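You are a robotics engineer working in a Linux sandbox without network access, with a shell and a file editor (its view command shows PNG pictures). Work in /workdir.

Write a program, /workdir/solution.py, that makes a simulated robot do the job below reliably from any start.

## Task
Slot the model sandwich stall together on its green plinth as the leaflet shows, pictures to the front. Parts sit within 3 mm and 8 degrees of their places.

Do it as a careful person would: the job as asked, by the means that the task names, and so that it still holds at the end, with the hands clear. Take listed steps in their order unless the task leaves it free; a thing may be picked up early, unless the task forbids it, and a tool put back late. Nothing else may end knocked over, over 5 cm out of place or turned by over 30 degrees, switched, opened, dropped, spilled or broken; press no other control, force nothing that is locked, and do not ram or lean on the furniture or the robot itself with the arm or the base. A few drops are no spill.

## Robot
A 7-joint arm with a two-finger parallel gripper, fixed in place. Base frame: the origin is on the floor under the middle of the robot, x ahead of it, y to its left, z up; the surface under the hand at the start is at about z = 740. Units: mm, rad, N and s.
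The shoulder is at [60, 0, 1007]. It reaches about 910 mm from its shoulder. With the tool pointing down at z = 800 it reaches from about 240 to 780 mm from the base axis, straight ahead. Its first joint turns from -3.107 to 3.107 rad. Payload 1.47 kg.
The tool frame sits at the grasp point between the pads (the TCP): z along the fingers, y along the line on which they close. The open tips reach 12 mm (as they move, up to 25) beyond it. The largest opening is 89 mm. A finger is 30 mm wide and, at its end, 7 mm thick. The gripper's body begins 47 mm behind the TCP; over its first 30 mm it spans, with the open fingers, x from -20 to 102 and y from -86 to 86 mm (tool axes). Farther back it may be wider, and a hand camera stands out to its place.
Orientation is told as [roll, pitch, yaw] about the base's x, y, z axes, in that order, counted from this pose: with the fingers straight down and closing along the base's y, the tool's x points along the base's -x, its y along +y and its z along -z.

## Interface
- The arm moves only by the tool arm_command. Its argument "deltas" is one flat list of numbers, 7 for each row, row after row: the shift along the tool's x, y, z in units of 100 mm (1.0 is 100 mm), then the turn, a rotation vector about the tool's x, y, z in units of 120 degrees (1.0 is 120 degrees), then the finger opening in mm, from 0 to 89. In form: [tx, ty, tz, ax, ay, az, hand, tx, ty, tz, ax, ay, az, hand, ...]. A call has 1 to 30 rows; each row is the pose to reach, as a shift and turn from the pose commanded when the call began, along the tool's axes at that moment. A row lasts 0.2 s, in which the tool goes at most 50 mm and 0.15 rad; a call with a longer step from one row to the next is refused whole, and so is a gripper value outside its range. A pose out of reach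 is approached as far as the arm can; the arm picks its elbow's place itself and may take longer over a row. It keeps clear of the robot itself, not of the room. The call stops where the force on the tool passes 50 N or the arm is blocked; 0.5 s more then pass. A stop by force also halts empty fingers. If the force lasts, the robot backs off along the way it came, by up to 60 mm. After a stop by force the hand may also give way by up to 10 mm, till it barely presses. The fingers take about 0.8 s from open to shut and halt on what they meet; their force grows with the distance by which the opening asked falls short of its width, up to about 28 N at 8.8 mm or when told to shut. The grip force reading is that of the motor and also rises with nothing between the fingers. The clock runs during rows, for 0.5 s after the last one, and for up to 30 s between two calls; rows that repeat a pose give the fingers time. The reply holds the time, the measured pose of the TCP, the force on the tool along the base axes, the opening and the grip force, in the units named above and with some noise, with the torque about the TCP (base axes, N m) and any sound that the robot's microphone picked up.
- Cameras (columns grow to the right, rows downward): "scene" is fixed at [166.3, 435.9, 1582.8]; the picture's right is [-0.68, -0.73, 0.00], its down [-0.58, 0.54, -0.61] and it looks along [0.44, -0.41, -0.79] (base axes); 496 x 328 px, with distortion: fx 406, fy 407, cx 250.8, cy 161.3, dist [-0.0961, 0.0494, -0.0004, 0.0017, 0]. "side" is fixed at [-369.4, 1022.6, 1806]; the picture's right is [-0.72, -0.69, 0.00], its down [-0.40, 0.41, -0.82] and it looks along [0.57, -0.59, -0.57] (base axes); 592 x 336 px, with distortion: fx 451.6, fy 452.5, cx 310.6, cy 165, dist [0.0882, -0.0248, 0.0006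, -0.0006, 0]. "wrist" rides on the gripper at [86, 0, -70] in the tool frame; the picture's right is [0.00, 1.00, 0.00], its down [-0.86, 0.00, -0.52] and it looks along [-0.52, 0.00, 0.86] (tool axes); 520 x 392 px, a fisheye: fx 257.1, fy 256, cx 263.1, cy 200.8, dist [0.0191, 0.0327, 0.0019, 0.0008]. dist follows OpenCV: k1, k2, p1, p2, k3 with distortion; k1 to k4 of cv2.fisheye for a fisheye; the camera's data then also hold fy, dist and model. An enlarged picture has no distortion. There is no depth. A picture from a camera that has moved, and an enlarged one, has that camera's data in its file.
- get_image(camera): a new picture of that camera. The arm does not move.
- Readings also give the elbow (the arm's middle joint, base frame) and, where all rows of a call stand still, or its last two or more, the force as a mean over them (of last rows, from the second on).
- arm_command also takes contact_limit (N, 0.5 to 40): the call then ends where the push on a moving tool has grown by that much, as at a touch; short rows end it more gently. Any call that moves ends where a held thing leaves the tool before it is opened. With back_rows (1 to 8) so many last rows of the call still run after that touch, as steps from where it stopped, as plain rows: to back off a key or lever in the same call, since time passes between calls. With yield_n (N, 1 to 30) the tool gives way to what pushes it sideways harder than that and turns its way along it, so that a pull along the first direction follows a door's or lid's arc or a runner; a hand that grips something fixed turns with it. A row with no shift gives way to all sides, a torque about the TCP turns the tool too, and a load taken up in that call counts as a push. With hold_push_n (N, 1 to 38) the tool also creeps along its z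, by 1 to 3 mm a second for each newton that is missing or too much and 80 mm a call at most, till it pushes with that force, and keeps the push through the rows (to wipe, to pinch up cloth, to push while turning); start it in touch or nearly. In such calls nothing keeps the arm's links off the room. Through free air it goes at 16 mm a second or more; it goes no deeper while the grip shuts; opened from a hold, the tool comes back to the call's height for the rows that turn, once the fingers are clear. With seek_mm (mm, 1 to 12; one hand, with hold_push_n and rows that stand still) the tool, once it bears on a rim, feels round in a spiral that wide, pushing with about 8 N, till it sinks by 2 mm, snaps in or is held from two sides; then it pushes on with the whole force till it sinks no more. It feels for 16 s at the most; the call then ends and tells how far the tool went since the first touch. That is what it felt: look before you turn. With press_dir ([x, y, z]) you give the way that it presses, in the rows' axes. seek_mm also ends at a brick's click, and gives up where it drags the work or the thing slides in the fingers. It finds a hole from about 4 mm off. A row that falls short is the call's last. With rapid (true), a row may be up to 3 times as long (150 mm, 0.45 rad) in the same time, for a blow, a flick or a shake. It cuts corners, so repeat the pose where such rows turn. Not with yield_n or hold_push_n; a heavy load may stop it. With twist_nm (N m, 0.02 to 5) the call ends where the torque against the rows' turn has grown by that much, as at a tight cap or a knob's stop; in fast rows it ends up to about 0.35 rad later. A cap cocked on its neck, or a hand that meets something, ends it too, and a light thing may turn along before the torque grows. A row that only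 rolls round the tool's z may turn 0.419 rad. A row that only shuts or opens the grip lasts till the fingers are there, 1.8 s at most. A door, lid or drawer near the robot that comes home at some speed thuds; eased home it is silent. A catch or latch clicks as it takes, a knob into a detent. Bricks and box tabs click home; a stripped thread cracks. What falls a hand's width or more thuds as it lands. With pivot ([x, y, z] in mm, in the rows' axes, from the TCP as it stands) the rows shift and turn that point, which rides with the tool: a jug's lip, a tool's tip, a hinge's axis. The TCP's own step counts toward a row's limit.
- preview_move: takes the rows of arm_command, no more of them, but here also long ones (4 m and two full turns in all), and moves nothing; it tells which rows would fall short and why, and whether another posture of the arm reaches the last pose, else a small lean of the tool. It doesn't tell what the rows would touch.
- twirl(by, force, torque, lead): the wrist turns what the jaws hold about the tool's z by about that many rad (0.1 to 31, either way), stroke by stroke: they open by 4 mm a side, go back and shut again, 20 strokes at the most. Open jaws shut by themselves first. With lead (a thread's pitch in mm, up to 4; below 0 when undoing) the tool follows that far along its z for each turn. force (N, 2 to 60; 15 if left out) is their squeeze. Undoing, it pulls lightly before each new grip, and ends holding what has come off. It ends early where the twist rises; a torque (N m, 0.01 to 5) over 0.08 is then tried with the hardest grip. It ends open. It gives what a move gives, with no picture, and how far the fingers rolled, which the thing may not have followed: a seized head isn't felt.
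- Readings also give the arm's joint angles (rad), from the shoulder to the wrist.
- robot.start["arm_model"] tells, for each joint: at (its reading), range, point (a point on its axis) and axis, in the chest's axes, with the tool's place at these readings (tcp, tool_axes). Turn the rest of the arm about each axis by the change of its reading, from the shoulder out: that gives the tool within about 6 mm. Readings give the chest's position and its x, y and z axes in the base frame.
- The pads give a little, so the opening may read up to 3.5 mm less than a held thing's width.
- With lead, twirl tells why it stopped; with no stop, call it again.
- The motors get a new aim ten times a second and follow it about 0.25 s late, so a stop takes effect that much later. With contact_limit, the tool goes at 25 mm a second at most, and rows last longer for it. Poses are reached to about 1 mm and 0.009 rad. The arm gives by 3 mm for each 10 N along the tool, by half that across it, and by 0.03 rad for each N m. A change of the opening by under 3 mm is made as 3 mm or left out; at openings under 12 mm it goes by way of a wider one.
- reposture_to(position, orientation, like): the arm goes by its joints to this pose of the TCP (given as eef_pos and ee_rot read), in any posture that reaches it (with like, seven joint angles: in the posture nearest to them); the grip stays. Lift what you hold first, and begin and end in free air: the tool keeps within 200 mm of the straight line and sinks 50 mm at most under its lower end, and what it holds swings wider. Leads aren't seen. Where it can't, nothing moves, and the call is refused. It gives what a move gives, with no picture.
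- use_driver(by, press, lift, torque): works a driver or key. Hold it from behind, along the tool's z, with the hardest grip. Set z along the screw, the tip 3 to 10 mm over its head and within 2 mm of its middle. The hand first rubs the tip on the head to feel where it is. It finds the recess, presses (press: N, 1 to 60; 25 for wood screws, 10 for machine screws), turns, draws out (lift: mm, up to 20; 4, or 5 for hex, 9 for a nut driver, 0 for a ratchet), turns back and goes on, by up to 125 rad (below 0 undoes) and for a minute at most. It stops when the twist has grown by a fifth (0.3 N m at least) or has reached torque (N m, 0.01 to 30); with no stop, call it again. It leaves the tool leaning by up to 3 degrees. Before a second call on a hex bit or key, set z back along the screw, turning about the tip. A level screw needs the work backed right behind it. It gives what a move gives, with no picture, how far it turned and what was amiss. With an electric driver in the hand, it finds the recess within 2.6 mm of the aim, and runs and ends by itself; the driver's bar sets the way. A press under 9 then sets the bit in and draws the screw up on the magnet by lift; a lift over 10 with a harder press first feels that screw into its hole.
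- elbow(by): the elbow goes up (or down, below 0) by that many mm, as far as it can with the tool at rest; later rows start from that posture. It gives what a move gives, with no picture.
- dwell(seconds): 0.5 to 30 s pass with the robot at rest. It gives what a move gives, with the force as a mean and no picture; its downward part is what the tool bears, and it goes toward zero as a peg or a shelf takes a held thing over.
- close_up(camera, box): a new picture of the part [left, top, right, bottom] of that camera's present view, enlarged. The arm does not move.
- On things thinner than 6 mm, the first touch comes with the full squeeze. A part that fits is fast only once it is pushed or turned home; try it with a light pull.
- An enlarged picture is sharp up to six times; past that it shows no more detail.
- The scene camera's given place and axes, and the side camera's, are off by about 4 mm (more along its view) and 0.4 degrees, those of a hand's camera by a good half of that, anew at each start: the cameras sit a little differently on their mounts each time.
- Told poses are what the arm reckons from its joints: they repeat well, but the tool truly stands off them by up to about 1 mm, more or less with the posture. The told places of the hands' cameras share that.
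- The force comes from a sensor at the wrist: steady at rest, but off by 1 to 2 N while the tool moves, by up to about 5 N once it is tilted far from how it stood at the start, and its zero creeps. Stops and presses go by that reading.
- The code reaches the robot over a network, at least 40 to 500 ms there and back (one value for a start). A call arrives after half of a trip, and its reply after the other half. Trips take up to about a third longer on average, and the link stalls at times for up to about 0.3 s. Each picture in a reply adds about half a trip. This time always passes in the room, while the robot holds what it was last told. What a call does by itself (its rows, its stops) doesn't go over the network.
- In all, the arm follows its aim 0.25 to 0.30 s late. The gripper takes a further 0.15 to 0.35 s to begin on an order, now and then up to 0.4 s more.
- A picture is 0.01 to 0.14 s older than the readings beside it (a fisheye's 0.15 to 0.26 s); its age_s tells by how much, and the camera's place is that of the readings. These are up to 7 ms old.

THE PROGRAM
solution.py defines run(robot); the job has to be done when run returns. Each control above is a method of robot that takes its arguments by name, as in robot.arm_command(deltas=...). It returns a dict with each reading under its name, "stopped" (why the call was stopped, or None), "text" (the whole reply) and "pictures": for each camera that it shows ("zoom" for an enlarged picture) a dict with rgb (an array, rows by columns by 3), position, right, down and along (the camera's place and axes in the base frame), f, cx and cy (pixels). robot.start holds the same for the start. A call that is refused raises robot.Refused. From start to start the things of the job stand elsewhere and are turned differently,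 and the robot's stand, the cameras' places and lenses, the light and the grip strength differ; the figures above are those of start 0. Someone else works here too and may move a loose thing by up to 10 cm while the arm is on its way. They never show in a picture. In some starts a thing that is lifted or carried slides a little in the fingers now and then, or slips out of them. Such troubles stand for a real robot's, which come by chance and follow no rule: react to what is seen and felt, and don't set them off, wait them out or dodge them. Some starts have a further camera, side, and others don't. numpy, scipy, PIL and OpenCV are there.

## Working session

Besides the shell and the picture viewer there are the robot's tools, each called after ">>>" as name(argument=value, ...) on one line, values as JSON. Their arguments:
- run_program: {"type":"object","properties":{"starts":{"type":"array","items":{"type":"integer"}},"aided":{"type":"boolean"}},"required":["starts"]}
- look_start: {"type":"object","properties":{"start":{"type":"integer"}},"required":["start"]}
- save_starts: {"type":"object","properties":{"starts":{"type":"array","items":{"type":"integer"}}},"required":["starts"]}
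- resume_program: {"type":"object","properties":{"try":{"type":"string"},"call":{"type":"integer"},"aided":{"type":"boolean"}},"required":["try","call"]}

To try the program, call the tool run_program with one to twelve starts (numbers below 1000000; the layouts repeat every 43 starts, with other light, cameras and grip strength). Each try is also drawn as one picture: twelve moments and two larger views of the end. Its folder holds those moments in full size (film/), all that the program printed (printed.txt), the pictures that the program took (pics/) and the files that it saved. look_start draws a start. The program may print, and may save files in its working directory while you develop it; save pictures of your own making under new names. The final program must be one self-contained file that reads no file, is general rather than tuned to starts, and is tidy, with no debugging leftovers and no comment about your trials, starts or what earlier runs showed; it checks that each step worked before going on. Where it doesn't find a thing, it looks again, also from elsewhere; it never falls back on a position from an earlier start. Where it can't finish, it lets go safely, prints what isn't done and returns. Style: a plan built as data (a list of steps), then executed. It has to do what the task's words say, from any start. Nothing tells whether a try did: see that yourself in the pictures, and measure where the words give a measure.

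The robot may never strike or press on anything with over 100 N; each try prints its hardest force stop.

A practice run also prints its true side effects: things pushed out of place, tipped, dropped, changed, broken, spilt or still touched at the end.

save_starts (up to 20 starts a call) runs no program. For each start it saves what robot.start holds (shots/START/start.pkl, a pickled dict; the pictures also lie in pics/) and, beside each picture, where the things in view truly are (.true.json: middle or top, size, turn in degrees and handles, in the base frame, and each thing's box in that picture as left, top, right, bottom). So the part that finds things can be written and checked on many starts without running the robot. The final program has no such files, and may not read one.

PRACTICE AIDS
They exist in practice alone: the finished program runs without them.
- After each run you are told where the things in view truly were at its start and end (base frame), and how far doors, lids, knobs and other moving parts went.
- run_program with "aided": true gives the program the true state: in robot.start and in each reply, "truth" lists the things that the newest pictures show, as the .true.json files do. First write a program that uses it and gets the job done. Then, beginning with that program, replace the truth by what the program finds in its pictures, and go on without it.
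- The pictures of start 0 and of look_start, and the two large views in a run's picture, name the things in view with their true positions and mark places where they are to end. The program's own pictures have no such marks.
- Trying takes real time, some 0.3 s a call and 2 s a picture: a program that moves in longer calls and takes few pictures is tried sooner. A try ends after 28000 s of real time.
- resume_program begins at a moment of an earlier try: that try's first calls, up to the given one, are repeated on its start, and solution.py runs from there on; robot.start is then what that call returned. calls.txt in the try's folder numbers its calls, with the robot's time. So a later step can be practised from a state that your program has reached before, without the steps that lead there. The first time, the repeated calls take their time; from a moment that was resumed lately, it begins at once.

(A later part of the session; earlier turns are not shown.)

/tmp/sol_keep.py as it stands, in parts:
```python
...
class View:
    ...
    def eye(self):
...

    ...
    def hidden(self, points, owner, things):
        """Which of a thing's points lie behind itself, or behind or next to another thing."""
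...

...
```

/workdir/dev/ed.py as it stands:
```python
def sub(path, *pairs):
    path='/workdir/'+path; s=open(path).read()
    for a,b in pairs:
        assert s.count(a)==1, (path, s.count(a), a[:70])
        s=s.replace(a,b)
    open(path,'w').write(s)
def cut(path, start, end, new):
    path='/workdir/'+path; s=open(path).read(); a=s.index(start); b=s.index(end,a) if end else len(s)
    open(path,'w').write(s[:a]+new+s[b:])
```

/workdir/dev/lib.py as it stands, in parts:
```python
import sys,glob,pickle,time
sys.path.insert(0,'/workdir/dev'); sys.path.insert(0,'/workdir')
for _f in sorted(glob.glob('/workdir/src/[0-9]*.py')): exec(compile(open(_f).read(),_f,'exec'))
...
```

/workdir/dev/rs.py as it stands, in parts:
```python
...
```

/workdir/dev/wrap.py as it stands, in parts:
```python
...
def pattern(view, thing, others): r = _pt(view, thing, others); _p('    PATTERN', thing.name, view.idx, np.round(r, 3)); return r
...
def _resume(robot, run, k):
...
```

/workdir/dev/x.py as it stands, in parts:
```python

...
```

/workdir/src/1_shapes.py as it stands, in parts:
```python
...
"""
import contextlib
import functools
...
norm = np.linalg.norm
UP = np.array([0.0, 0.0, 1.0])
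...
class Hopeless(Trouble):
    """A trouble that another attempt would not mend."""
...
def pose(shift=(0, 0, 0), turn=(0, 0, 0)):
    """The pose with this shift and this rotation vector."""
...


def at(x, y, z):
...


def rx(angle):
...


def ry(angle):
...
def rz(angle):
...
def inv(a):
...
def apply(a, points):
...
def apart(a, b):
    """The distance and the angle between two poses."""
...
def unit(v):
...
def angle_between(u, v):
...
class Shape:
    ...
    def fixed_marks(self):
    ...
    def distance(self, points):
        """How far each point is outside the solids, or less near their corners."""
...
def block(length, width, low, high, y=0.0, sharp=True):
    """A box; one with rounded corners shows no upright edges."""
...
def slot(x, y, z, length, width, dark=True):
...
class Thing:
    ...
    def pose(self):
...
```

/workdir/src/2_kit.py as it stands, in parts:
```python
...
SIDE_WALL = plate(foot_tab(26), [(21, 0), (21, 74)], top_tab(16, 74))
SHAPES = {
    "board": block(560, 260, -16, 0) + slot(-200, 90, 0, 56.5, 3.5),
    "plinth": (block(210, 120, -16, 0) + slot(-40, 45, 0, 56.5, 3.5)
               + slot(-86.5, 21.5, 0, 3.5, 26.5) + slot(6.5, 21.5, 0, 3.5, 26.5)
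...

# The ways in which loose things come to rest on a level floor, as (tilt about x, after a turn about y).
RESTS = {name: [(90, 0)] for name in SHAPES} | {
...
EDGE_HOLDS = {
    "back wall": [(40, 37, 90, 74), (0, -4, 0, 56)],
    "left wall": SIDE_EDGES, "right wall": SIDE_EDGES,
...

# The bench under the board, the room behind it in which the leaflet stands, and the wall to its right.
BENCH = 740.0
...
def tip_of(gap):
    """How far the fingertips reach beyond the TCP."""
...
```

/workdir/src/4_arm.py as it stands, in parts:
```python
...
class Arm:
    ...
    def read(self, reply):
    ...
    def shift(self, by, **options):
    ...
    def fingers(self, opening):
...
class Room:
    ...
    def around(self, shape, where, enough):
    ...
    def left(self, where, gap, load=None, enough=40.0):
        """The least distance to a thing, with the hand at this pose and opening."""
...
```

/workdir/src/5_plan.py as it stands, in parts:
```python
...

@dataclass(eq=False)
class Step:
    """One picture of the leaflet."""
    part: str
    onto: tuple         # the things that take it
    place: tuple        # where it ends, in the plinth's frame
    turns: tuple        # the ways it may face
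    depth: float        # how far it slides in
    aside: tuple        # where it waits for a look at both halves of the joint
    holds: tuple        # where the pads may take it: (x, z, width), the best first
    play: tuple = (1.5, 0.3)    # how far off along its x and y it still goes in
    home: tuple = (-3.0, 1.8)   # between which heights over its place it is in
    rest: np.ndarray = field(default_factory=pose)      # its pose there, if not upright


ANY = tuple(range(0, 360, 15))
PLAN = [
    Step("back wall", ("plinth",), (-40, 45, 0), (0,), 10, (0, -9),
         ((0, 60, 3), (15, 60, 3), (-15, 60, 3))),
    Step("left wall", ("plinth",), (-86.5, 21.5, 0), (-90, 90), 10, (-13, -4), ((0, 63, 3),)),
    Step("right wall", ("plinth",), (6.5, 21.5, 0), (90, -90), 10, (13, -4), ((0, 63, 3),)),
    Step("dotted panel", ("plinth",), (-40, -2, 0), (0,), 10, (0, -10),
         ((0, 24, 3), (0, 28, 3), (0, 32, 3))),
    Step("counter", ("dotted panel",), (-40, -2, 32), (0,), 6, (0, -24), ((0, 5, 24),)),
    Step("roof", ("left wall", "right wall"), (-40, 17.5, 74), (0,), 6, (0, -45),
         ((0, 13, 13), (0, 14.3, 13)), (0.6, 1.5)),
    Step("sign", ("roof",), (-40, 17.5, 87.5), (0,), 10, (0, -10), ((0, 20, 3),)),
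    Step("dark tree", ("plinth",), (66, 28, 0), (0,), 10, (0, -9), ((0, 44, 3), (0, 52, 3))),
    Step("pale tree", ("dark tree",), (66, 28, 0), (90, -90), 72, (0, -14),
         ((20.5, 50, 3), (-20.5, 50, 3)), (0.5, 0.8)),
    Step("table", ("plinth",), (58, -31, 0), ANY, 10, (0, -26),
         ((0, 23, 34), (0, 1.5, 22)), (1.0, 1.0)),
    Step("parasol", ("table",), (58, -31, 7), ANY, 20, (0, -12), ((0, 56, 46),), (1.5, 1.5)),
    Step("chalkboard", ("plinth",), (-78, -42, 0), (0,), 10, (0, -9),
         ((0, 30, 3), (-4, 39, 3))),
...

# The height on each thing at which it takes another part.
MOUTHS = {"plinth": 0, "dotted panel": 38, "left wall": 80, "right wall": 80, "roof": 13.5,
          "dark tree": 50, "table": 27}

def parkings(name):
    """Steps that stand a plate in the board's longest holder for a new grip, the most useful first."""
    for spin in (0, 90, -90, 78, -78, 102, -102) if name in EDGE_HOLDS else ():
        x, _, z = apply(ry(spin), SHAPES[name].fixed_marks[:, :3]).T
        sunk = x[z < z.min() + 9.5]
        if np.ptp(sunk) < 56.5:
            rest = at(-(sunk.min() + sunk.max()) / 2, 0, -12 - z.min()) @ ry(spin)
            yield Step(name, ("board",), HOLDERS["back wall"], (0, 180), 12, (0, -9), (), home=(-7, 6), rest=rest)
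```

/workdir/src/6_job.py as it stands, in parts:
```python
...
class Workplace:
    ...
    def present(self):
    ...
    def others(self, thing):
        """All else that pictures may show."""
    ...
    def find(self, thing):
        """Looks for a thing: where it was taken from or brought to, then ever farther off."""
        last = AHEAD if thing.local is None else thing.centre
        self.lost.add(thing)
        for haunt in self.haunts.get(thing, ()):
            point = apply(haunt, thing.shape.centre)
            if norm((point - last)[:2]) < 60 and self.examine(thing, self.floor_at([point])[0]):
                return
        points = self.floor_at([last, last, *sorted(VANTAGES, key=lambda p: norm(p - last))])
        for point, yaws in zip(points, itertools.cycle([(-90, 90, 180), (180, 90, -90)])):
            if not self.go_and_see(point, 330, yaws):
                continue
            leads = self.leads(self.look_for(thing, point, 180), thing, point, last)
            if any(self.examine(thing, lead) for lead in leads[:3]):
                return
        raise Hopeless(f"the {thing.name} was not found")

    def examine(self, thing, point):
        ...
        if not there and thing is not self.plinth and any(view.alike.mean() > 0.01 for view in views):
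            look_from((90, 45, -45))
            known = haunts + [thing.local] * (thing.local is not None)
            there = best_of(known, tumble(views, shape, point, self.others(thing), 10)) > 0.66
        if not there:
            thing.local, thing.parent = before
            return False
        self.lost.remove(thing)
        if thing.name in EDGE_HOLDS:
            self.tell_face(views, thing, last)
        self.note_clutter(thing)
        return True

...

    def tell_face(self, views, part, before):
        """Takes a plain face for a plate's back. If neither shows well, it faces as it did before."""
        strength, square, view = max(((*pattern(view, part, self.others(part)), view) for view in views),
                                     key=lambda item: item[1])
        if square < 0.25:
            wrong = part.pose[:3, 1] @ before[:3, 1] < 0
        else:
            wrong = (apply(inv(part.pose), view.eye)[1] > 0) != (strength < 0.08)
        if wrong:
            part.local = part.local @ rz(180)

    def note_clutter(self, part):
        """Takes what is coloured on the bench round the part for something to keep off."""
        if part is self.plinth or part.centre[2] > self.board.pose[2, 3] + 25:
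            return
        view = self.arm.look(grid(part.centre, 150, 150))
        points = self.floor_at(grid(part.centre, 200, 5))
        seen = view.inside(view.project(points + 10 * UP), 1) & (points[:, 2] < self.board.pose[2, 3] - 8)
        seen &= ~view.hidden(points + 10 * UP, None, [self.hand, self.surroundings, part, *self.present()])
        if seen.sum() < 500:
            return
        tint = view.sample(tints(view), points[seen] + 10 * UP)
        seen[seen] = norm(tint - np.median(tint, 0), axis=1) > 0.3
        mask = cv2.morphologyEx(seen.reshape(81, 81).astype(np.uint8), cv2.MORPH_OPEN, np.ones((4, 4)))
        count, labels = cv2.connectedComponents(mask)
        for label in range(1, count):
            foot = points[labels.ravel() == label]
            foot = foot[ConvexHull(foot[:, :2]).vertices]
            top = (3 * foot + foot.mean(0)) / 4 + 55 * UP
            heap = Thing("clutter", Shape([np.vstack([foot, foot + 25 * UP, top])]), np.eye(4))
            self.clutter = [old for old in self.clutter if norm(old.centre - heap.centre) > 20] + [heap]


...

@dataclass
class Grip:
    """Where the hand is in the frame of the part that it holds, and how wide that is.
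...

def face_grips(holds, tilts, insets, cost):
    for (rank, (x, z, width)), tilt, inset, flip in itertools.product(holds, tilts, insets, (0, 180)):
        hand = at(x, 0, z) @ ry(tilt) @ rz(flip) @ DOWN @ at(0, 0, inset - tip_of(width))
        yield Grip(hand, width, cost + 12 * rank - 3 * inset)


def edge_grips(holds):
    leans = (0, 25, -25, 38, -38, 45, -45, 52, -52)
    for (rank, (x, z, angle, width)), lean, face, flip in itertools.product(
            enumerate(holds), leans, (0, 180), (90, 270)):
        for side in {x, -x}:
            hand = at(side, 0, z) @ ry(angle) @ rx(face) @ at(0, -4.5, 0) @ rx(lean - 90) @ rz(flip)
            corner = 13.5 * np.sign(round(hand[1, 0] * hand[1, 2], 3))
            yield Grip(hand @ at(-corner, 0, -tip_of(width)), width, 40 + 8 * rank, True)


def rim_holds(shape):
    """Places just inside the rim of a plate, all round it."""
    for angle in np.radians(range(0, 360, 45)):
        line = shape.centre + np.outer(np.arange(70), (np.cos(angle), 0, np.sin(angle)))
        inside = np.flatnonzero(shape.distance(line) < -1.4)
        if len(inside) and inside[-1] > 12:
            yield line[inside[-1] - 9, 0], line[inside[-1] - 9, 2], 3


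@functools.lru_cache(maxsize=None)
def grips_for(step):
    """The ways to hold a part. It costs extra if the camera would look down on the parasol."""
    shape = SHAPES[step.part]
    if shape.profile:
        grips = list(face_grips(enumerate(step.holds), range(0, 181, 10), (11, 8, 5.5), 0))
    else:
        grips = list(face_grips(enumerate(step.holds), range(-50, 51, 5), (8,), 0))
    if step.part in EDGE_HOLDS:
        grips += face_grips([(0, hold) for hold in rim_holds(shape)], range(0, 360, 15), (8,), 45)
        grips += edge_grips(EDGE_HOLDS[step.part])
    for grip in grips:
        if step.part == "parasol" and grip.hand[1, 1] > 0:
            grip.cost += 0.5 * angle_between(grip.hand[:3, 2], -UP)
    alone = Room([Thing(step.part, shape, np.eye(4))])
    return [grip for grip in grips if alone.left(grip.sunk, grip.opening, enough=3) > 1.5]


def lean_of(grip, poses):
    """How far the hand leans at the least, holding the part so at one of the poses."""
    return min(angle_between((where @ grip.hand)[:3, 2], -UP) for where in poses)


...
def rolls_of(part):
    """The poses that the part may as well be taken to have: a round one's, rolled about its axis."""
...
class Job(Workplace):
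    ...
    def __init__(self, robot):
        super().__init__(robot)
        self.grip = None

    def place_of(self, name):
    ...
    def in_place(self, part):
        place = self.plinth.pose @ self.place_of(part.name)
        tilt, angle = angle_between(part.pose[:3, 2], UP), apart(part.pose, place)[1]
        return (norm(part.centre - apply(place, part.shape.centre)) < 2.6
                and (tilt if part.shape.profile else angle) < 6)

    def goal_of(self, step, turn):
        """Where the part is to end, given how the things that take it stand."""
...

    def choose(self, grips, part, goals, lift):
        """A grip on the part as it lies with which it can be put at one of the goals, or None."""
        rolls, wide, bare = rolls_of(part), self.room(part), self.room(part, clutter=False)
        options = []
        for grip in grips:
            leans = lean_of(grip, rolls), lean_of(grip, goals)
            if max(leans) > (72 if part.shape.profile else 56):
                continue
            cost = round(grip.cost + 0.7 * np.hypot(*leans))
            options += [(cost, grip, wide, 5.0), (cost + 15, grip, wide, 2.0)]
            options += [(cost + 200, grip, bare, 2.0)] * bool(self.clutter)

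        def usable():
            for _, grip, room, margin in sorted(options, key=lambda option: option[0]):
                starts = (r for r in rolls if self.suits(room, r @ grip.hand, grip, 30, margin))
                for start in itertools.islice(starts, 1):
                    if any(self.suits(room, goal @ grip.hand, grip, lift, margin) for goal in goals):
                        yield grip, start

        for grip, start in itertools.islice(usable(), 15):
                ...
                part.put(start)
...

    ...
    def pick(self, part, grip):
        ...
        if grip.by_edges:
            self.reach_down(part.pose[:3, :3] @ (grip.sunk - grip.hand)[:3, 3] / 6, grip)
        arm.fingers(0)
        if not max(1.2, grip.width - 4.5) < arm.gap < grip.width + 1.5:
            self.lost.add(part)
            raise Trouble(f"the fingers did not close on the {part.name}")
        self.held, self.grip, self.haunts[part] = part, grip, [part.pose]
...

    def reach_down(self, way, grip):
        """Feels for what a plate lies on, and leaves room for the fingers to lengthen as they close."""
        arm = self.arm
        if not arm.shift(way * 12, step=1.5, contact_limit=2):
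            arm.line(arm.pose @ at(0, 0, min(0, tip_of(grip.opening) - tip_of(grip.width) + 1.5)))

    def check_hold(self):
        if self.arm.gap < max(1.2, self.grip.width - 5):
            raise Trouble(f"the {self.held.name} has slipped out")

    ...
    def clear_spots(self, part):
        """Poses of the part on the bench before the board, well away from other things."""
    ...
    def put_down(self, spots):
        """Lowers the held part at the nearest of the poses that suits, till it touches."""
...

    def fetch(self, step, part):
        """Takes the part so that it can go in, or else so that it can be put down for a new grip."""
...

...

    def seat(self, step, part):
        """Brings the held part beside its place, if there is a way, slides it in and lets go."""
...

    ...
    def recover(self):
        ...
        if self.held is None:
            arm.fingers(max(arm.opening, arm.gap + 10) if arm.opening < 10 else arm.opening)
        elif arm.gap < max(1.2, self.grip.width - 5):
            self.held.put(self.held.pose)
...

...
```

View /workdir/m.png

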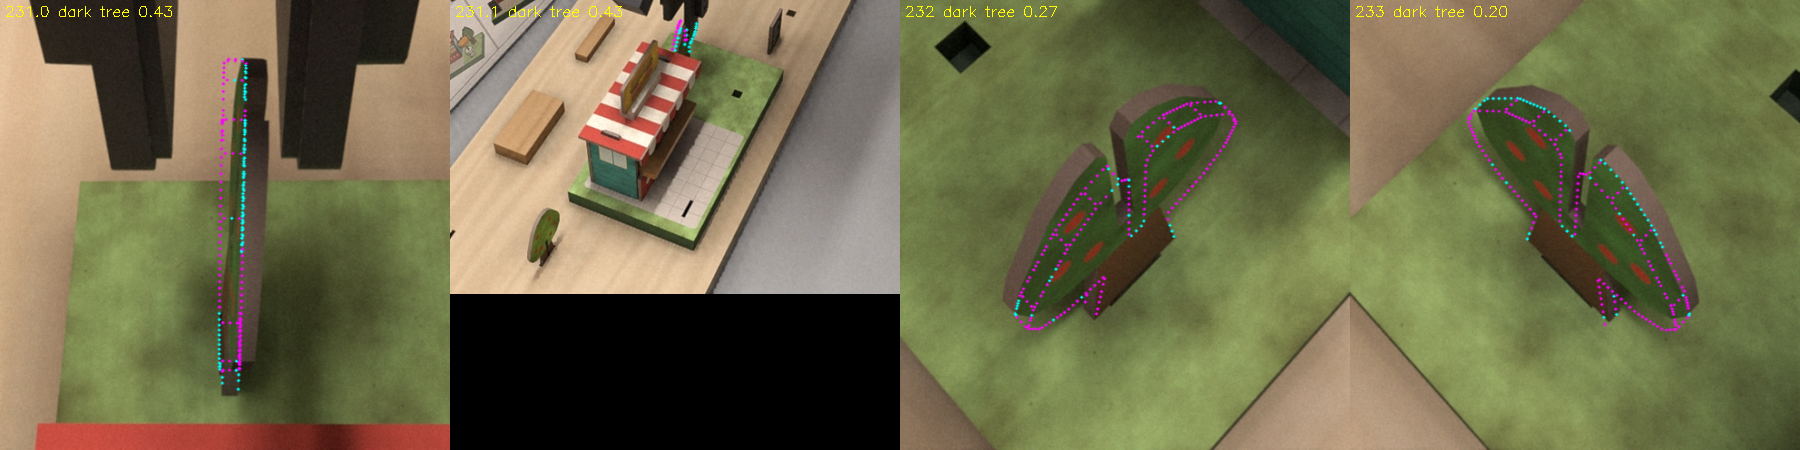

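```bash
cd /workdir; for d in runs/029*; do echo $d $(stat -c %y $d/trace.txt | cut -c12-19) $(stat -c %y $d/film.png | cut -c12-19) $(du -sm $d | cut -f1); done; stat -c %y src/5_plan.py dev/rs.py; df -h /workdir | tail -1; ls runs/029_start29 runs/029_start29/film | head -40
```

```text
runs/029_start11 08:29:13 00:00:00 72
runs/029_start13 08:30:37 00:00:00 72
runs/029_start14 08:30:52 00:00:00 85
runs/029_start24 08:34:29 00:00:00 104
runs/029_start29 08:32:21 00:00:00 89
runs/029_start3 08:30:08 00:00:00 88
runs/029_start7 08:33:44 00:00:00 99
runs/029_start8 08:41:50 00:00:00 152
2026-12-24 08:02:15.517520189 +0000
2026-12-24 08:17:47.479004997 +0000
/dev/vda        252G  5.8G   76G   8% /
runs/029_start29:
calls.txt
film
film.png
log.pkl
pics
printed.txt
solution.py
trace.txt

runs/029_start29/film:
00_0s.png
01_29s.png
02_58s.png
03_84s.png
04_110s.png
05_143s.png
06_194s.png
07_257s.png
08_324s.png
09_408s.png
10_507s.png
11_603s.png
```

```bash
cd /workdir; awk '/>> seat back wall/{n++} n>=3' runs/028_start16/trace.txt | cut -c1-150 | head -75
```

```text
[76 198] >> seat back wall
[77 206] @arm 30 [616.9  86.3 914. ] [ -30.4   18.2 -149.5] F [-0.3 -0.4  0.2] g 2.7 25.3 j3 0.937  
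[78 210] @arm 15 [586.7  46.2 870.9] [ -0.1  35.5 -90. ] F [-0.4 -0.2  0. ] g 2.7 25.3 j3 1.112  
[79 210]    TRUTH back wall* true[587.  56. 828.] y-90.0 t1 err[-1.  -0.1  0.6]; parasol true[ 514. -236.  783.] y-90.0 t2 err[ 3.6 -2.4  0.3]
[79 210]   fit#50 v[23] q=1.00 plinth:[-0.11  0.59  0.    0.    0.    0.02]
[80 210]    TRUTH back wall* true[587.  56. 828.] y-90.0 t1 err[-0.5  0.   0.9]; parasol true[ 514. -236.  783.] y-90.0 t2 err[ 3.6 -2.4  0.3]
[80 210]   fit#51 v[24] q=0.99 scene:[-0.95 -0.26  0.04  0.   -0.   -0.01]
[80 210]   fit#52 v[23, 24] q=0.94 back wall:[-1.48  0.33  0.14 -0.39  0.33  0.2 ]
[80 210]   fit#53 v[23, 24] q=0.94 back wall:[-1.43  0.35  3.91 -0.36  0.44  0.19]
[80 210]   fit#54 v[23, 24] q=0.77 back wall:[-1.23  0.46  4.07 -0.19  0.36  0.14]
[80 210]   fit#55 v[23] q=0.92 back wall:[ 0.01 -0.17  0.   -0.26  0.    0.06]
[81 214] @arm 5 cont=4 [594.4  44.8 866.6] [  1.   34.8 -89.4] F [-0.4  0.1  0. ] g 2.7 25.0 j3 1.091  
[81 214]     off [ 0.31 -0.59 20.85  0.13 -0.14  0.1 ]
[82 216] @arm 3 cont=4 [595.3  45.2 866.3] [  0.9  34.8 -89.4] F [-0.5 -0.3 -0.1] g 2.7 24.5 j3 1.089  
[82 216]     off [-0.09  0.16 20.55  0.04 -0.14  0.16]
[83 218] @arm 9 cont=4 [595.7  44.6 856.8] [  0.9  34.8 -89.4] F [-0.5 -0.5  1.2] g 2.7 25.0 j3 1.073 stopped in row 6: the force on the tool changed 
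[83 218]     off! [ 0.51  0.56 11.05  0.04 -0.14  0.16]
[84 218]    TRUTH back wall* true[596.  53. 814.] y-90.0 t1 err[0.2 2.4 0.8]; parasol true[ 514. -236.  783.] y-90.0 t2 err[ 3.6 -2.4  0.3]
[84 218]   fit#56 v[25] q=1.00 plinth:[-0.05  0.31  0.    0.    0.   -0.06]
[85 218]    TRUTH back wall* true[596.  53. 814.] y-90.0 t1 err[0.5 2.2 1.1]; parasol true[ 514. -236.  783.] y-90.0 t2 err[ 3.6 -2.4  0.3]
[85 218]   fit#57 v[26] q=0.99 scene:[-0.39 -0.17  0.02  0.   -0.   -0.01]
[85 218]   fit#58 v[25, 26] q=0.89 back wall:[-0.47  0.1   0.32  0.09 -0.16  0.05]
[85 218]   fit#59 v[25, 26] q=0.88 back wall:[-0.4   0.12  4.09  0.1  -0.04  0.04]
[85 218]   fit#60 v[25, 26] q=0.81 back wall:[-0.56  0.04  2.64 -0.08  0.95 -0.01]
[85 218]   fit#61 v[25] q=0.87 back wall:[ 0.   -0.02  0.   -0.04 -0.    0.02]
[86 221] @arm 1 [595.5  44.3 859. ] [  0.9  34.8 -89.4] F [-0.1 -0.3  0.2] g 2.7 25.1 j3 1.075  
[86 221]     off [ 0.61  0.5  13.87  0.14 -0.32  0.15]
[87 222] @arm 3 cont=4 [595.3  45.3 859.5] [  0.7  35.2 -89.6] F [-0.4 -0.2  0.5] g 2.7 24.5 j3 1.079  
[87 222]     off [-0.97  0.12 14.44 -0.    0.09  0.02]
[88 224] @arm 7 cont=4 [595.5  45.1 856.9] [  0.7  35.2 -89.6] F [-0.6 -0.2  0.8] g 2.7 25.1 j3 1.073 stopped in row 3: the force on the tool changed 
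[88 224]     off! [-0.77  0.32 11.84 -0.    0.09  0.02]
[89 224]    TRUTH back wall* true[596.  55. 814.] y-90.0 t1 err[0.3 1.5 1.6]; parasol true[ 514. -236.  783.] y-90.0 t2 err[ 3.6 -2.4  0.3]
[89 224]   fit#62 v[27] q=1.00 plinth:[ 0.05 -0.42  0.    0.    0.    0.03]
[90 224]    TRUTH back wall* true[596.  55. 814.] y-90.0 t1 err[-0.   1.7  1.4]; parasol true[ 514. -236.  783.] y-90.0 t2 err[ 3.6 -2.4  0.3]
[90 224]   fit#63 v[28] q=0.99 scene:[ 0.38  0.12  0.02  0.   -0.   -0.02]
[90 224]   fit#64 v[27, 28] q=0.87 back wall:[ 0.3   0.03 -0.18  0.06 -0.08 -0.05]
[90 224]   fit#65 v[27, 28] q=0.87 back wall:[ 0.31  0.02  3.41  0.03  0.23 -0.06]
[90 224]   fit#66 v[27, 28] q=0.78 back wall:[ 0.1  -0.02  1.13 -0.08  0.3  -0.11]
[90 224]   fit#67 v[27] q=0.84 back wall:[ 0.01 -0.03 -0.   -0.04  0.    0.01]
[91 227] @arm 1 [595.5  45.1 858.9] [  0.7  35.2 -89.6] F [-0.2  0.   0.3] g 2.7 24.5 j3 1.077  
[91 227]     off [-0.84  0.4  13.05 -0.06  0.27  0.08]
[92 228] @arm 3 cont=4 [594.9  44.  859.8] [  0.7  35.2 -89.6] F [-0.2 -0.7  0.6] g 2.7 25.1 j3 1.079  
[92 228]     off [ 0.26 -0.2  13.95 -0.06  0.27  0.08]
[93 230] @arm 7 cont=4 [594.7  45.  855.6] [  0.6  35.2 -89.6] F [-0.8 -0.2  0.8] g 2.7 25.1 j3 1.072 stopped in row 4: the force on the tool changed 
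[93 230]     off! [-0.75 -0.55  9.75 -0.15  0.27  0.14]
[94 230]    TRUTH back wall* true[595.  54. 813.] y-90.0 t0 err[0.1 2.3 0.5]; parasol true[ 514. -236.  783.] y-90.0 t2 err[ 3.6 -2.4  0.3]
[94 230]   fit#68 v[29] q=1.00 plinth:[ 0.53  0.02  0.    0.    0.   -0.06]
[95 230]    TRUTH back wall* true[595.  54. 813.] y-90.0 t0 err[0.3 2.  0.6]; parasol true[ 514. -236.  783.] y-90.0 t2 err[ 3.6 -2.4  0.3]
[95 230]   fit#69 v[30] q=0.99 scene:[-0.07 -0.06  0.03 -0.   -0.   -0.01]
[95 230]   fit#70 v[29, 30] q=0.90 back wall:[ 0.    0.01  0.13  0.03 -0.12 -0.04]
[95 230]   fit#71 v[29, 30] q=0.89 back wall:[-0.03 -0.    3.77  0.01  0.14 -0.05]
[95 230]   fit#72 v[29, 30] q=0.81 back wall:[-0.17 -0.04  3.11 -0.1   0.59 -0.08]
[95 230]   fit#73 v[29] q=0.87 back wall:[-0.   -0.03  0.   -0.05  0.    0.01]
[96 233] @arm 1 [594.   44.3 858. ] [  0.7  35.2 -89.6] F [0.1 0.  0.1] g 2.7 25.5 j3 1.077  
[96 233]     off [-0.29 -0.99 12.36 -0.05  0.23  0.01]
[97 235] @arm 3 cont=4 [595.4  44.  858. ] [  0.7  35.2 -89.5] F [0.  0.3 0.2] g 2.7 25.3 j3 1.075  
[97 235]     off [ 0.02  0.39 12.36 -0.05  0.23  0.13]
[98 236] @arm 3 cont=4 [595.4  43.9 858. ] [  0.7  35.2 -89.5] F [0.3 0.4 0.2] g 2.7 24.8 j3 1.075  
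[98 236]     off [ 0.12  0.39 12.36 -0.05  0.23  0.13]
[99 238] @arm 3 cont=4 [595.4  43.9 858. ] [  0.7  35.2 -89.5] F [0.1 0.2 0.2] g 2.7 24.9 j3 1.075  
[99 238]     off [ 0.12  0.39 12.36 -0.05  0.23  0.13]
[100 240] @arm 3 cont=4 [594.3  43.7 859. ] [  0.7  35.2 -89.5] F [-0.4  0.1 -0.1] g 2.7 25.3 j3 1.077  
[100 240]     off [ 0.31 -0.71 13.36 -0.05  0.23  0.13]
[101 241] @arm 3 cont=4 [595.5  43.9 858. ] [  0.7  35.2 -89.6] F [-0.7 -0.6  0.1] g 2.7 24.8 j3 1.073  
[101 241]     off [ 0.12  0.51 12.36 -0.05  0.23  0.01]
[102 243] @arm 7 cont=4 [595.4  44.  856.7] [  0.6  35.2 -89.6] F [-0.9 -0.5  0.5] g 2.7 25.1 j3 1.072 stopped in row 2: the force on the tool changed
[102 243]     off! [ 0.02  0.26 11.06 -0.14  0.23  0.08]
[103 243]    TRUTH back wall* true[596.  53. 814.] y-90.0 t1 err[-0.   2.   0.9]; parasol true[ 514. -236.  783.] y-90.0 t2 err[ 3.6 -2.4  0.3]
[103 243]   fit#74 v[31] q=1.00 plinth:[0.01 0.22 0.   0.   0.   0.02]
[104 243]    TRUTH back wall* true[596.  53. 814.] y-90.0 t1 err[0.2 2.1 0.8]; parasol true[ 514. -236.  783.] y-90.0 t2 err[ 3.6 -2.4  0.3]
[104 243]   fit#75 v[32] q=0.99 scene:[-0.2  -0.1   0.04 -0.   -0.   -0.01]
[104 243]   fit#76 v[31, 32] q=0.89 back wall:[-0.13  0.06  0.54  0.09 -0.28  0.02]
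[104 243]   fit#77 v[31, 32] q=0.89 back wall:[-0.15  0.03  4.12  0.04  0.03  0.01]
[104 243]   fit#78 v[31, 32] q=0.82 back wall:[-0.33 -0.04  2.63 -0.1   0.75 -0.04]
[104 243]   fit#79 v[31] q=0.86 back wall:[ 0.   -0.03  0.   -0.04 -0.    0.02]
```

```bash
cd /workdir; awk '/>> seat back wall/{n++} n>=3' runs/028_start16/trace.txt | grep "off!\|plinth:\|let go\|PRINT\|TRUTH back" | awk 'NR>18' | sed 's/; parasol.*//' | awk '!(/TRUTH/ && p){print} {p=/TRUTH/}' | cut -c1-120 | head -60
```

```text
[104 243]    TRUTH back wall* true[596.  53. 814.] y-90.0 t1 err[0.2 2.1 0.8]
[111 255]     off! [ 0.2  -0.08 11.1   0.02  0.22  0.15]
[112 255]    TRUTH back wall* true[595.  53. 814.] y-90.0 t1 err[0.7 1.8 0.9]
[112 255]   fit#80 v[33] q=1.00 plinth:[-0.21 -0.17  0.    0.    0.    0.02]
[113 255]    TRUTH back wall* true[595.  53. 814.] y-90.0 t1 err[0.4 2.2 0.6]
[118 264]     off! [-0.63 -0.12 10.84 -0.18 -0.16  0.06]
[119 264]    TRUTH back wall* true[596.  54. 814.] y-90.0 t1 err[-0.4  2.2  0.6]
[119 264]   fit#86 v[35] q=1.00 plinth:[ 0.1  -0.06  0.    0.    0.   -0.09]
[120 264]    TRUTH back wall* true[596.  54. 814.] y-90.0 t1 err[0.  1.9 1.7]
[123 271]     off! [ 0.13  0.12 10.37 -0.02 -0.13  0.12]
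[124 271]    TRUTH back wall* true[595.  53. 813.] y-90.0 t1 err[0.8 2.2 1.2]
[124 271]   fit#92 v[37] q=1.00 plinth:[ 0.41 -0.2   0.    0.    0.   -0.05]
[125 271]    TRUTH back wall* true[595.  53. 813.] y-90.0 t1 err[0.2 2.2 0.5]
[128 277]     off! [ 0.68  0.16 11.5  -0.21 -0.24  0.27]
[129 277]    TRUTH back wall* true[596.  52. 814.] y-90.0 t1 err[-0.2  2.3  1.3]
[129 277]   fit#98 v[39] q=1.00 plinth:[-0.11  0.21  0.    0.    0.    0.01]
[130 277]    TRUTH back wall* true[596.  52. 814.] y-90.0 t1 err[0.1 2.3 1.1]
[134 285]     off! [-0.72 -0.62  8.78  0.01 -0.28  0.31]
[135 285]    TRUTH back wall* true[595.  54. 812.] y-90.0 t1 err[0.  1.8 0.6]
[135 285]   fit#104 v[41] q=0.99 plinth:[ 0.52  0.15  0.    0.    0.   -0.12]
[136 285]    TRUTH back wall* true[595.  54. 812.] y-90.0 t1 err[0.1 1.6 0.7]
[139 291]     off! [-0.14  0.05 10.83  0.3  -0.08 -0.15]
[140 291]    TRUTH back wall* true[596.  53. 814.] y-90.0 t1 err[-0.3  1.5  0.6]
[140 291]   fit#110 v[43] q=1.00 plinth:[-0.06  0.18  0.    0.    0.   -0.02]
[141 291]    TRUTH back wall* true[596.  53. 814.] y-90.0 t1 err[-0.1  1.9  0.9]
[144 297]     off! [ 0.64 -0.81 11.08 -0.09 -0.11 -0.13]
[145 297]    TRUTH back wall* true[595.  52. 814.] y-90.0 t1 err[0.3 1.8 0.9]
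[145 297]   fit#116 v[45] q=1.00 plinth:[ 0.28 -0.03  0.    0.    0.   -0.02]
[146 297]    TRUTH back wall* true[595.  52. 814.] y-90.0 t1 err[0.2 1.5 0.7]
[149 303]     off! [-0.12  0.99 10.68 -0.21  0.18 -0.07]
[150 303]    TRUTH back wall* true[597.  52. 814.] y-90.0 t1 err[0.2 2.  0.5]
[150 303]   fit#122 v[47] q=1.00 plinth:[-0.16 -0.22  0.    0.    0.    0.03]
[151 303]    TRUTH back wall* true[597.  52. 814.] y-90.0 t1 err[-0.2  2.2  0.5]
[152 306] PRINT Trouble: the back wall does not go in.
[157 318]    TRUTH back wall* true[587.  52. 828.] y-90.0 t1 err[-0.7  1.6  0.4]
[157 318]   fit#128 v[49] q=1.00 plinth:[-0.03  0.32  0.    0.    0.   -0.03]
[158 318]    TRUTH back wall* true[587.  52. 828.] y-90.0 t1 err[-0.1  1.5  0.4]
[160 324]     off! [-1.11 -0.24  8.93 -0.15 -0.1  -0.15]
[161 324]    TRUTH back wall* true[595.  53. 812.] y-90.0 t0 err[1.  2.4 0.7]
[161 324]   fit#134 v[51] q=1.00 plinth:[ 0.18 -0.1   0.    0.    0.   -0.04]
[162 324]    TRUTH back wall* true[595.  53. 812.] y-90.0 t0 err[0.5 2.3 0.8]
[165 331]     off! [ 0.16 -0.38  1.57 -0.15 -0.23  0.01]
[166 331]    TRUTH back wall* true[596.  52. 804.] y-90.0 t0 err[-0.2  2.   1.4]
[166 331]   fit#140 v[53] q=0.99 plinth:[ 0.78  0.39  0.    0.    0.   -0.19]
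[167 331]    TRUTH back wall* true[596.  52. 804.] y-90.0 t0 err[0.  2.1 1.2]
[167 331]    let go: off [-1.05 -0.76  0.35 -0.25  0.32  0.17]
[180 369] PRINT Trouble: the arm stopped on its way (dropped for practice).
[197 419] PRINT Trouble: the fingers did not close on the left wall.
[202 433]    TRUTH back wall true[601.  39. 804.] y-92.0 t0 err[-4.5 14.   0.1]; right wall true[578.  57. 773.] y178.0 
[214 476] PRINT Trouble: there is no way to hold the left wall.
[217 488] PRINT FAILED left wall
[218 492] PRINT calls 218 time 492.5 pics 70 cpu 84
```

```bash
cd /workdir
cat > /tmp/p.py <<'EOF'
import sys; sys.path.insert(0,'/workdir/dev')
from ed import *
cut('src/2_kit.py','SHAPES = {','    "plinth": (block(210','''
# The parts board has a holder for each part; that of a plate is a slot for its tab.
HOLDERS = {
    "plinth": (0, -45, 16), "back wall": (-200, 90, 0), "left wall": (-240, 5, 0),
    "right wall": (240, 90, 0), "dotted panel": (200, 5, 0), "counter": (75, 85, 10),
    "roof": (-52, 85, 16), "sign": (-200, -80, 0), "dark tree": (165, 90, 0),
    "pale tree": (-160, 5, -12), "table": (195, -80, 0), "parasol": (253, -80, -12),
    "chalkboard": (145, -80, 0),
}
TABS = {"back wall": 56, "dotted panel": 42, "sign": 30, "left wall": 26, "right wall": 26,
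        "pale tree": 22, "chalkboard": 18, "dark tree": 13}

SHAPES = {
    "board": sum((slot(*HOLDERS[name][:2], 0, tab + 0.5, 3.5) for name, tab in TABS.items()),
                 block(560, 260, -16, 0)),
''')
cut('src/2_kit.py','# The ways in which loose things come','# The bench under the board','''# The plates that have a picture on one face only.
PLAIN_BACKED = ("back wall", "dotted panel", "sign", "chalkboard")

# How loose things come to rest on a level floor, as (tilt about x, after a turn about y).
RESTS = {name: [(90, 0)] for name in TABS} | {
    "plinth": [(0, 0)], "counter": [(0, 0), (90, 0)], "roof": [(-9, 0), (180, 0)],
    "table": [(76, 0), (180, 0)], "parasol": [(51, 0), (67, 0), (144, 0)]}

# How a part may be let go on the bench, so that it lies or tips into a rest that gives a new grip.
LEANING = [(tilt, spin) for tilt in (50, -50) for spin in (0, 90, 180, 270)]
STOPOVERS = {name: [(90, 0), (-90, 0), *LEANING] for name in TABS} | {
    "counter": [(0, 0), (40, 0), (-40, 0), (180, 0), (140, 0), (-140, 0), (0, 50), (0, -50)],
    "roof": [(-9, 0), (0, 72), (0, -72), (50, 0), (-50, 0), (180, 0)],
    "table": [(0, -100)], "parasol": [(0, -67)]}

# Where the pads may take a flat part by its edges: (x, z, angle from x to their line, width).
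SIDE_EDGES = [(0, 62, 0, 42), (0, 37, 0, 42), (0, 12, 0, 42), (17.5, 37, 90, 74)]
TREE_EDGES = [(0, 41, 0, 48), (0, 12, 0, 19)]
EDGE_HOLDS = {
    "back wall": [(40, 37, 90, 74), (0, -4, 0, 56), (0, 32, 90, 84)],
    "left wall": SIDE_EDGES, "right wall": SIDE_EDGES,
    "dotted panel": [(38, 16, 90, 32), (0, 14, 90, 48)],
    "counter": [(0, 0, 90, 24), (28, 0, 90, 24)],
    "roof": [(42, 0, 90, 57.5), (0, 0, 90, 57.5)],
    "sign": [(0, 24, 0, 62), (0, 10, 0, 62), (22, 16, 90, 32), (0, 11, 90, 42)],
    "dark tree": TREE_EDGES, "pale tree": TREE_EDGES,
    "chalkboard": [(0, 34, 0, 28), (0, 8, 0, 28), (0, 15, 90, 50)],
}

# For the flat parts that end level: the frame of their middle plane, and their thickness.
SLABS = {"counter": (at(0, 0, 3) @ rx(90), 6), "roof": (at(0, -0.75, 1.5) @ rx(90), 3)}

''')
sub('src/2_kit.py',('''[(40, 37, 90, 74), (0, -4, 0, 56), (0, 32, 90, 84)]''','''[(40, 37, 90, 74), (0, -4, 0, 56)]'''))
cut('src/5_plan.py','def parkings(name):',None,'''def parkings(name):
    """Steps that stand a plate in one of the board's slots for a new grip, the most useful first."""
    for spin in (0, 90, -90, 78, -78, 102, -102) if name in TABS else ():
        x, _, z = apply(ry(spin), SHAPES[name].fixed_marks[:, :3]).T
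        sunk = x[z < z.min() + 9.5]
        rest = at(-(sunk.min() + sunk.max()) / 2, 0, -12 - z.min()) @ ry(spin)
        for holder, tab in TABS.items():
            spare = tab + 0.5 - np.ptp(sunk)
            if spare > 0:
                yield Step(name, ("board",), (*HOLDERS[holder][:2], 0), (0, 180), 12, (0, -9), (),
                           (0.6 + spare / 2, 0.3), home=(-7, 6), rest=rest)
''')
sub('src/5_plan.py',('''    play: tuple = (1.5, 0.3)    # how far off along its x and y it still goes in
''','''    play: tuple = (0.8, 0.3)    # how far off along its x and y it still goes in
    bevel: tuple = (1.5, 0)     # how much farther off it is caught by a bevel
'''),('(0.6, 1.5)),','(0.6, 1.1), (0, 1.5)),'),('(0.5, 0.8)),','(0.5, 0.8), (0, 1)),'),('(1.0, 1.0)),','(0.8, 0.8), (1, 1)),'),
('((0, 56, 46),), (1.5, 1.5)),','((0, 56, 46),),\n         (1.5, 1.5), (1.5, 1.5)),'),
('''# The height on each thing at which''','''STEPS = {step.part: step for step in PLAN}

# The height on each thing at which'''))
s=open('src/5_plan.py').read().replace(']\n\nSTEPS',']\nSTEPS'); open('src/5_plan.py','w').write(s)

J='src/6_job.py'
sub(J,
("if norm((point - last)[:2]) < 60 and","if norm((point - last)[:2]) < 130 and"),
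('''        if thing.name in EDGE_HOLDS:
            self.tell_face''','''        if thing.name in TABS or thing.name == "counter":
            self.tell_face'''),
)
cut(J,'    def tell_face(','    def note_clutter','''    def tell_face(self, views, part, before):
        """Takes a plain face for a plate's back; else the part faces as it did, and right way up."""
        if part.name == "counter":
            if part.pose[2, 2] < 0:
                part.local = part.local @ at(0, 0, 6) @ ry(180)
            wrong = part.pose[:3, 1] @ self.board.pose[:3, 1] < 0
        else:
            seen = [(*pattern(view, part, self.others(part)), view) for view in views]
            strength, square, view = max(seen, key=lambda item: item[1])
            wrong = part.pose[:3, 1] @ before[:3, 1] < 0
            if part.name in PLAIN_BACKED and square > 0.25:
                wrong = (apply(inv(part.pose), view.eye)[1] > 0) != (strength < 0.08)
        if wrong:
            part.local = part.local @ rz(180)

''')
sub(J,('''        seen &= ~view.hidden(points + 10 * UP, None, [self.hand, self.surroundings, part, *self.present()])
''','''        seen &= ~view.hidden(points + 10 * UP, None, [self.surroundings])
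        beyond = view.eye + 1.2 * (points + 10 * UP - view.eye)
        seen &= ~view.hidden(beyond, None, [self.hand, *self.present()])
'''))
cut(J,'@dataclass\nclass Grip','def face_grips','''@dataclass(eq=False)
class Grip:
    """Where the hand is in the frame of the part that it holds, and how wide that is.

    A grip by a flat part's edges tells the pose in which the fingertips are 3 mm off its near face,
    and the shift that takes them on to its far face. It is gentle, as the pads overlap so little.
    """
    hand: np.ndarray
    width: float
    cost: float
    reach: np.ndarray = field(default_factory=lambda: np.zeros(3))

    @property
    def by_edges(self):
        return self.reach.any()

    @property
    def opening(self):
        return self.width + (10 if self.width < 10 else 12)

    @property
    def shut(self):
        return self.width - 5 if self.by_edges else 0

    def holds(self, gap):
        return gap > max(self.shut + 1.2, self.width - 5)


''')
cut(J,'def edge_grips','def rim_holds','''def edge_grips(name):
    plane, thickness = SLABS.get(name, (np.eye(4), 3))
    leans = (0, 25, -25, 38, -38, 45, -45, 52, -52, 58, -58)
    for (rank, (x, z, angle, width)), lean, face, flip in itertools.product(
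            enumerate(EDGE_HOLDS[name]), leans, (0, 180), (90, 270)):
        for side in {x, -x}:
            over = plane @ at(side, 0, z) @ ry(angle) @ rx(face) @ at(0, -3 - thickness / 2, 0)
            turn = rx(lean - 90) @ rz(flip)
            corner = 13.5 * np.sign(round(turn[1, 0], 3))
            yield Grip(over @ turn @ at(-corner, 0, -tip_of(width)), width, 40 + 8 * rank,
                       over[:3, 1] * (3 + thickness))


''')
cut(J,'def rim_holds','@functools.lru_cache(maxsize=None)\ndef grips_for','''def rim_grips(name):
    """Grips by the faces of a flat part, just inside its rim, all round it."""
    plane, thickness = SLABS.get(name, (np.eye(4), 3))
    shape = SHAPES[name]
    middle = apply(inv(plane), shape.centre) * (1, 0, 1)
    for angle in np.radians(range(0, 360, 45)):
        line = middle + np.outer(np.arange(70), (np.cos(angle), 0, np.sin(angle)))
        inside = np.flatnonzero(shape.distance(apply(plane, line)) < -1.4)
        if len(inside) and inside[-1] > 9:
            x, _, z = line[inside[-1] - 9]
            for grip in face_grips([(0, (x, z, thickness))], range(0, 360, 15), (8,), 45):
                yield Grip(plane @ grip.hand, grip.width, grip.cost)


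''')
sub(J,('''        grips += face_grips([(0, hold) for hold in rim_holds(shape)], range(0, 360, 15), (8,), 45)
        grips += edge_grips(EDGE_HOLDS[step.part])
''','''        grips += [*rim_grips(step.part), *edge_grips(step.part)]
'''),
('''    return [grip for grip in grips if alone.left(grip.sunk, grip.opening, enough=3) > 1.5]''',
'''    return [grip for grip in grips
            if alone.left(pose(grip.reach) @ grip.hand, grip.opening, enough=3) > 1.5]'''),
('''    return min(angle_between((where @ grip.hand)[:3, 2], -UP) for where in poses)''',
 '''    return np.degrees(np.arccos(min(1.0, -(poses[:, 2] @ grip.hand[:, 2]).min())))'''),
('''        self.grip = None
''','''        self.grip, self.misses = None, collections.Counter()
'''),
('''        tilt, angle = angle_between(part.pose[:3, 2], UP), apart(part.pose, place)[1]
        return (norm(part.centre - apply(place, part.shape.centre)) < 2.6
                and (tilt if part.shape.profile else angle) < 6)
''','''        tilt, angle = angle_between(part.pose[:3, 2], UP), apart(part.pose, place)[1]
        bears = part.name in TABS and part.name in MOUTHS
        return (norm(part.centre - apply(place, part.shape.centre)) < 2.7
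                and tilt < (1.9 if bears else 6) and (part.shape.profile or angle < 7))
'''))
cut(J,'    def choose(self','        def usable','''    def choose(self, grips, part, goals, lift, steepest):
        """A grip on the part as it lies with which it can be put at one of the goals, or None."""
        rolls, wide, bare = np.array(rolls_of(part)), self.room(part), self.room(part, clutter=False)
        options, goals = [], np.array(goals)
        for grip in grips:
            leans = lean_of(grip, rolls), lean_of(grip, goals)
            if leans[0] > 72 or leans[1] > (72 if part.shape.profile else steepest):
                continue
            cost = round(grip.cost + 0.7 * np.hypot(*leans)) + 25 * self.misses[part, grip.width]
            options += [(cost, grip, wide, 5.0), (cost + 15, grip, wide, 2.0)]
            options += [(cost + 200, grip, bare, 2.0)] * bool(self.clutter)

''')
sub(J,('''            self.reach_down(part.pose[:3, :3] @ (grip.sunk - grip.hand)[:3, 3] / 6, grip)
        arm.fingers(0)
        if not max(1.2, grip.width - 4.5) < arm.gap < grip.width + 1.5:
            self.lost.add(part)
''','''            self.reach_down(part.pose[:3, :3] @ grip.reach, grip)
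        arm.fingers(grip.shut)
        if not grip.holds(arm.gap) or arm.gap > grip.width + 2:
            self.misses[part, grip.width] += 1
            self.lost.add(part)
'''),
('''        if not arm.shift(way * 12, step=1.5, contact_limit=2):''','''        if not arm.shift(way + 3 * unit(way), step=1.5, contact_limit=2):'''),
('''        if self.arm.gap < max(1.2, self.grip.width - 5):''','''        if not self.grip.holds(self.arm.gap):'''),
('''        elif arm.gap < max(1.2, self.grip.width - 5):''','''        elif not self.grip.holds(arm.gap):'''),
('''            arm.fingers(max(arm.opening, arm.gap + 10) if arm.opening < 10 else arm.opening)''',
 '''            arm.fingers(arm.gap + 10 if arm.opening < arm.gap - 1 else arm.opening)'''),
)
cut(J,'    def fetch(self','    def seat(self','''    def joints_for(self, step, part):
        """The step, and then the ways to stand its part in a free slot."""
        room = self.room(part)
        return [step] + [parking for parking in parkings(part.name)
                         if room.around(part.shape, pose(15 * UP) @ self.goal_of(parking, 0), 3) > 1]

    def fetch(self, step, part):
        """Takes the part so that it can go in, or else so that it can be put down for a new grip."""
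        errands = [([self.goal_of(joint, turn) for turn in joint.turns], joint.depth + 8, 56)
                   for joint in self.joints_for(step, part)]
        for errand in [*errands, (self.clear_spots(part), 25, 72)]:
            grip = self.choose(grips_for(step), part, *errand)
            if grip is not None:
                return self.pick(part, grip)
        raise Hopeless(f"there is no way to hold the {part.name}")

    def deliver(self, step, part):
        """Fits the held part, or else leaves it where it can be taken with a better grip."""
        if not any(self.seat(joint, part) for joint in self.joints_for(step, part)):
            self.put_down(self.clear_spots(part))

''')
sub('src/1_shapes.py',('import contextlib','import collections\nimport contextlib'))
EOF
python3 /tmp/p.py; ./build.sh
```

```text
1988 solution.py
```

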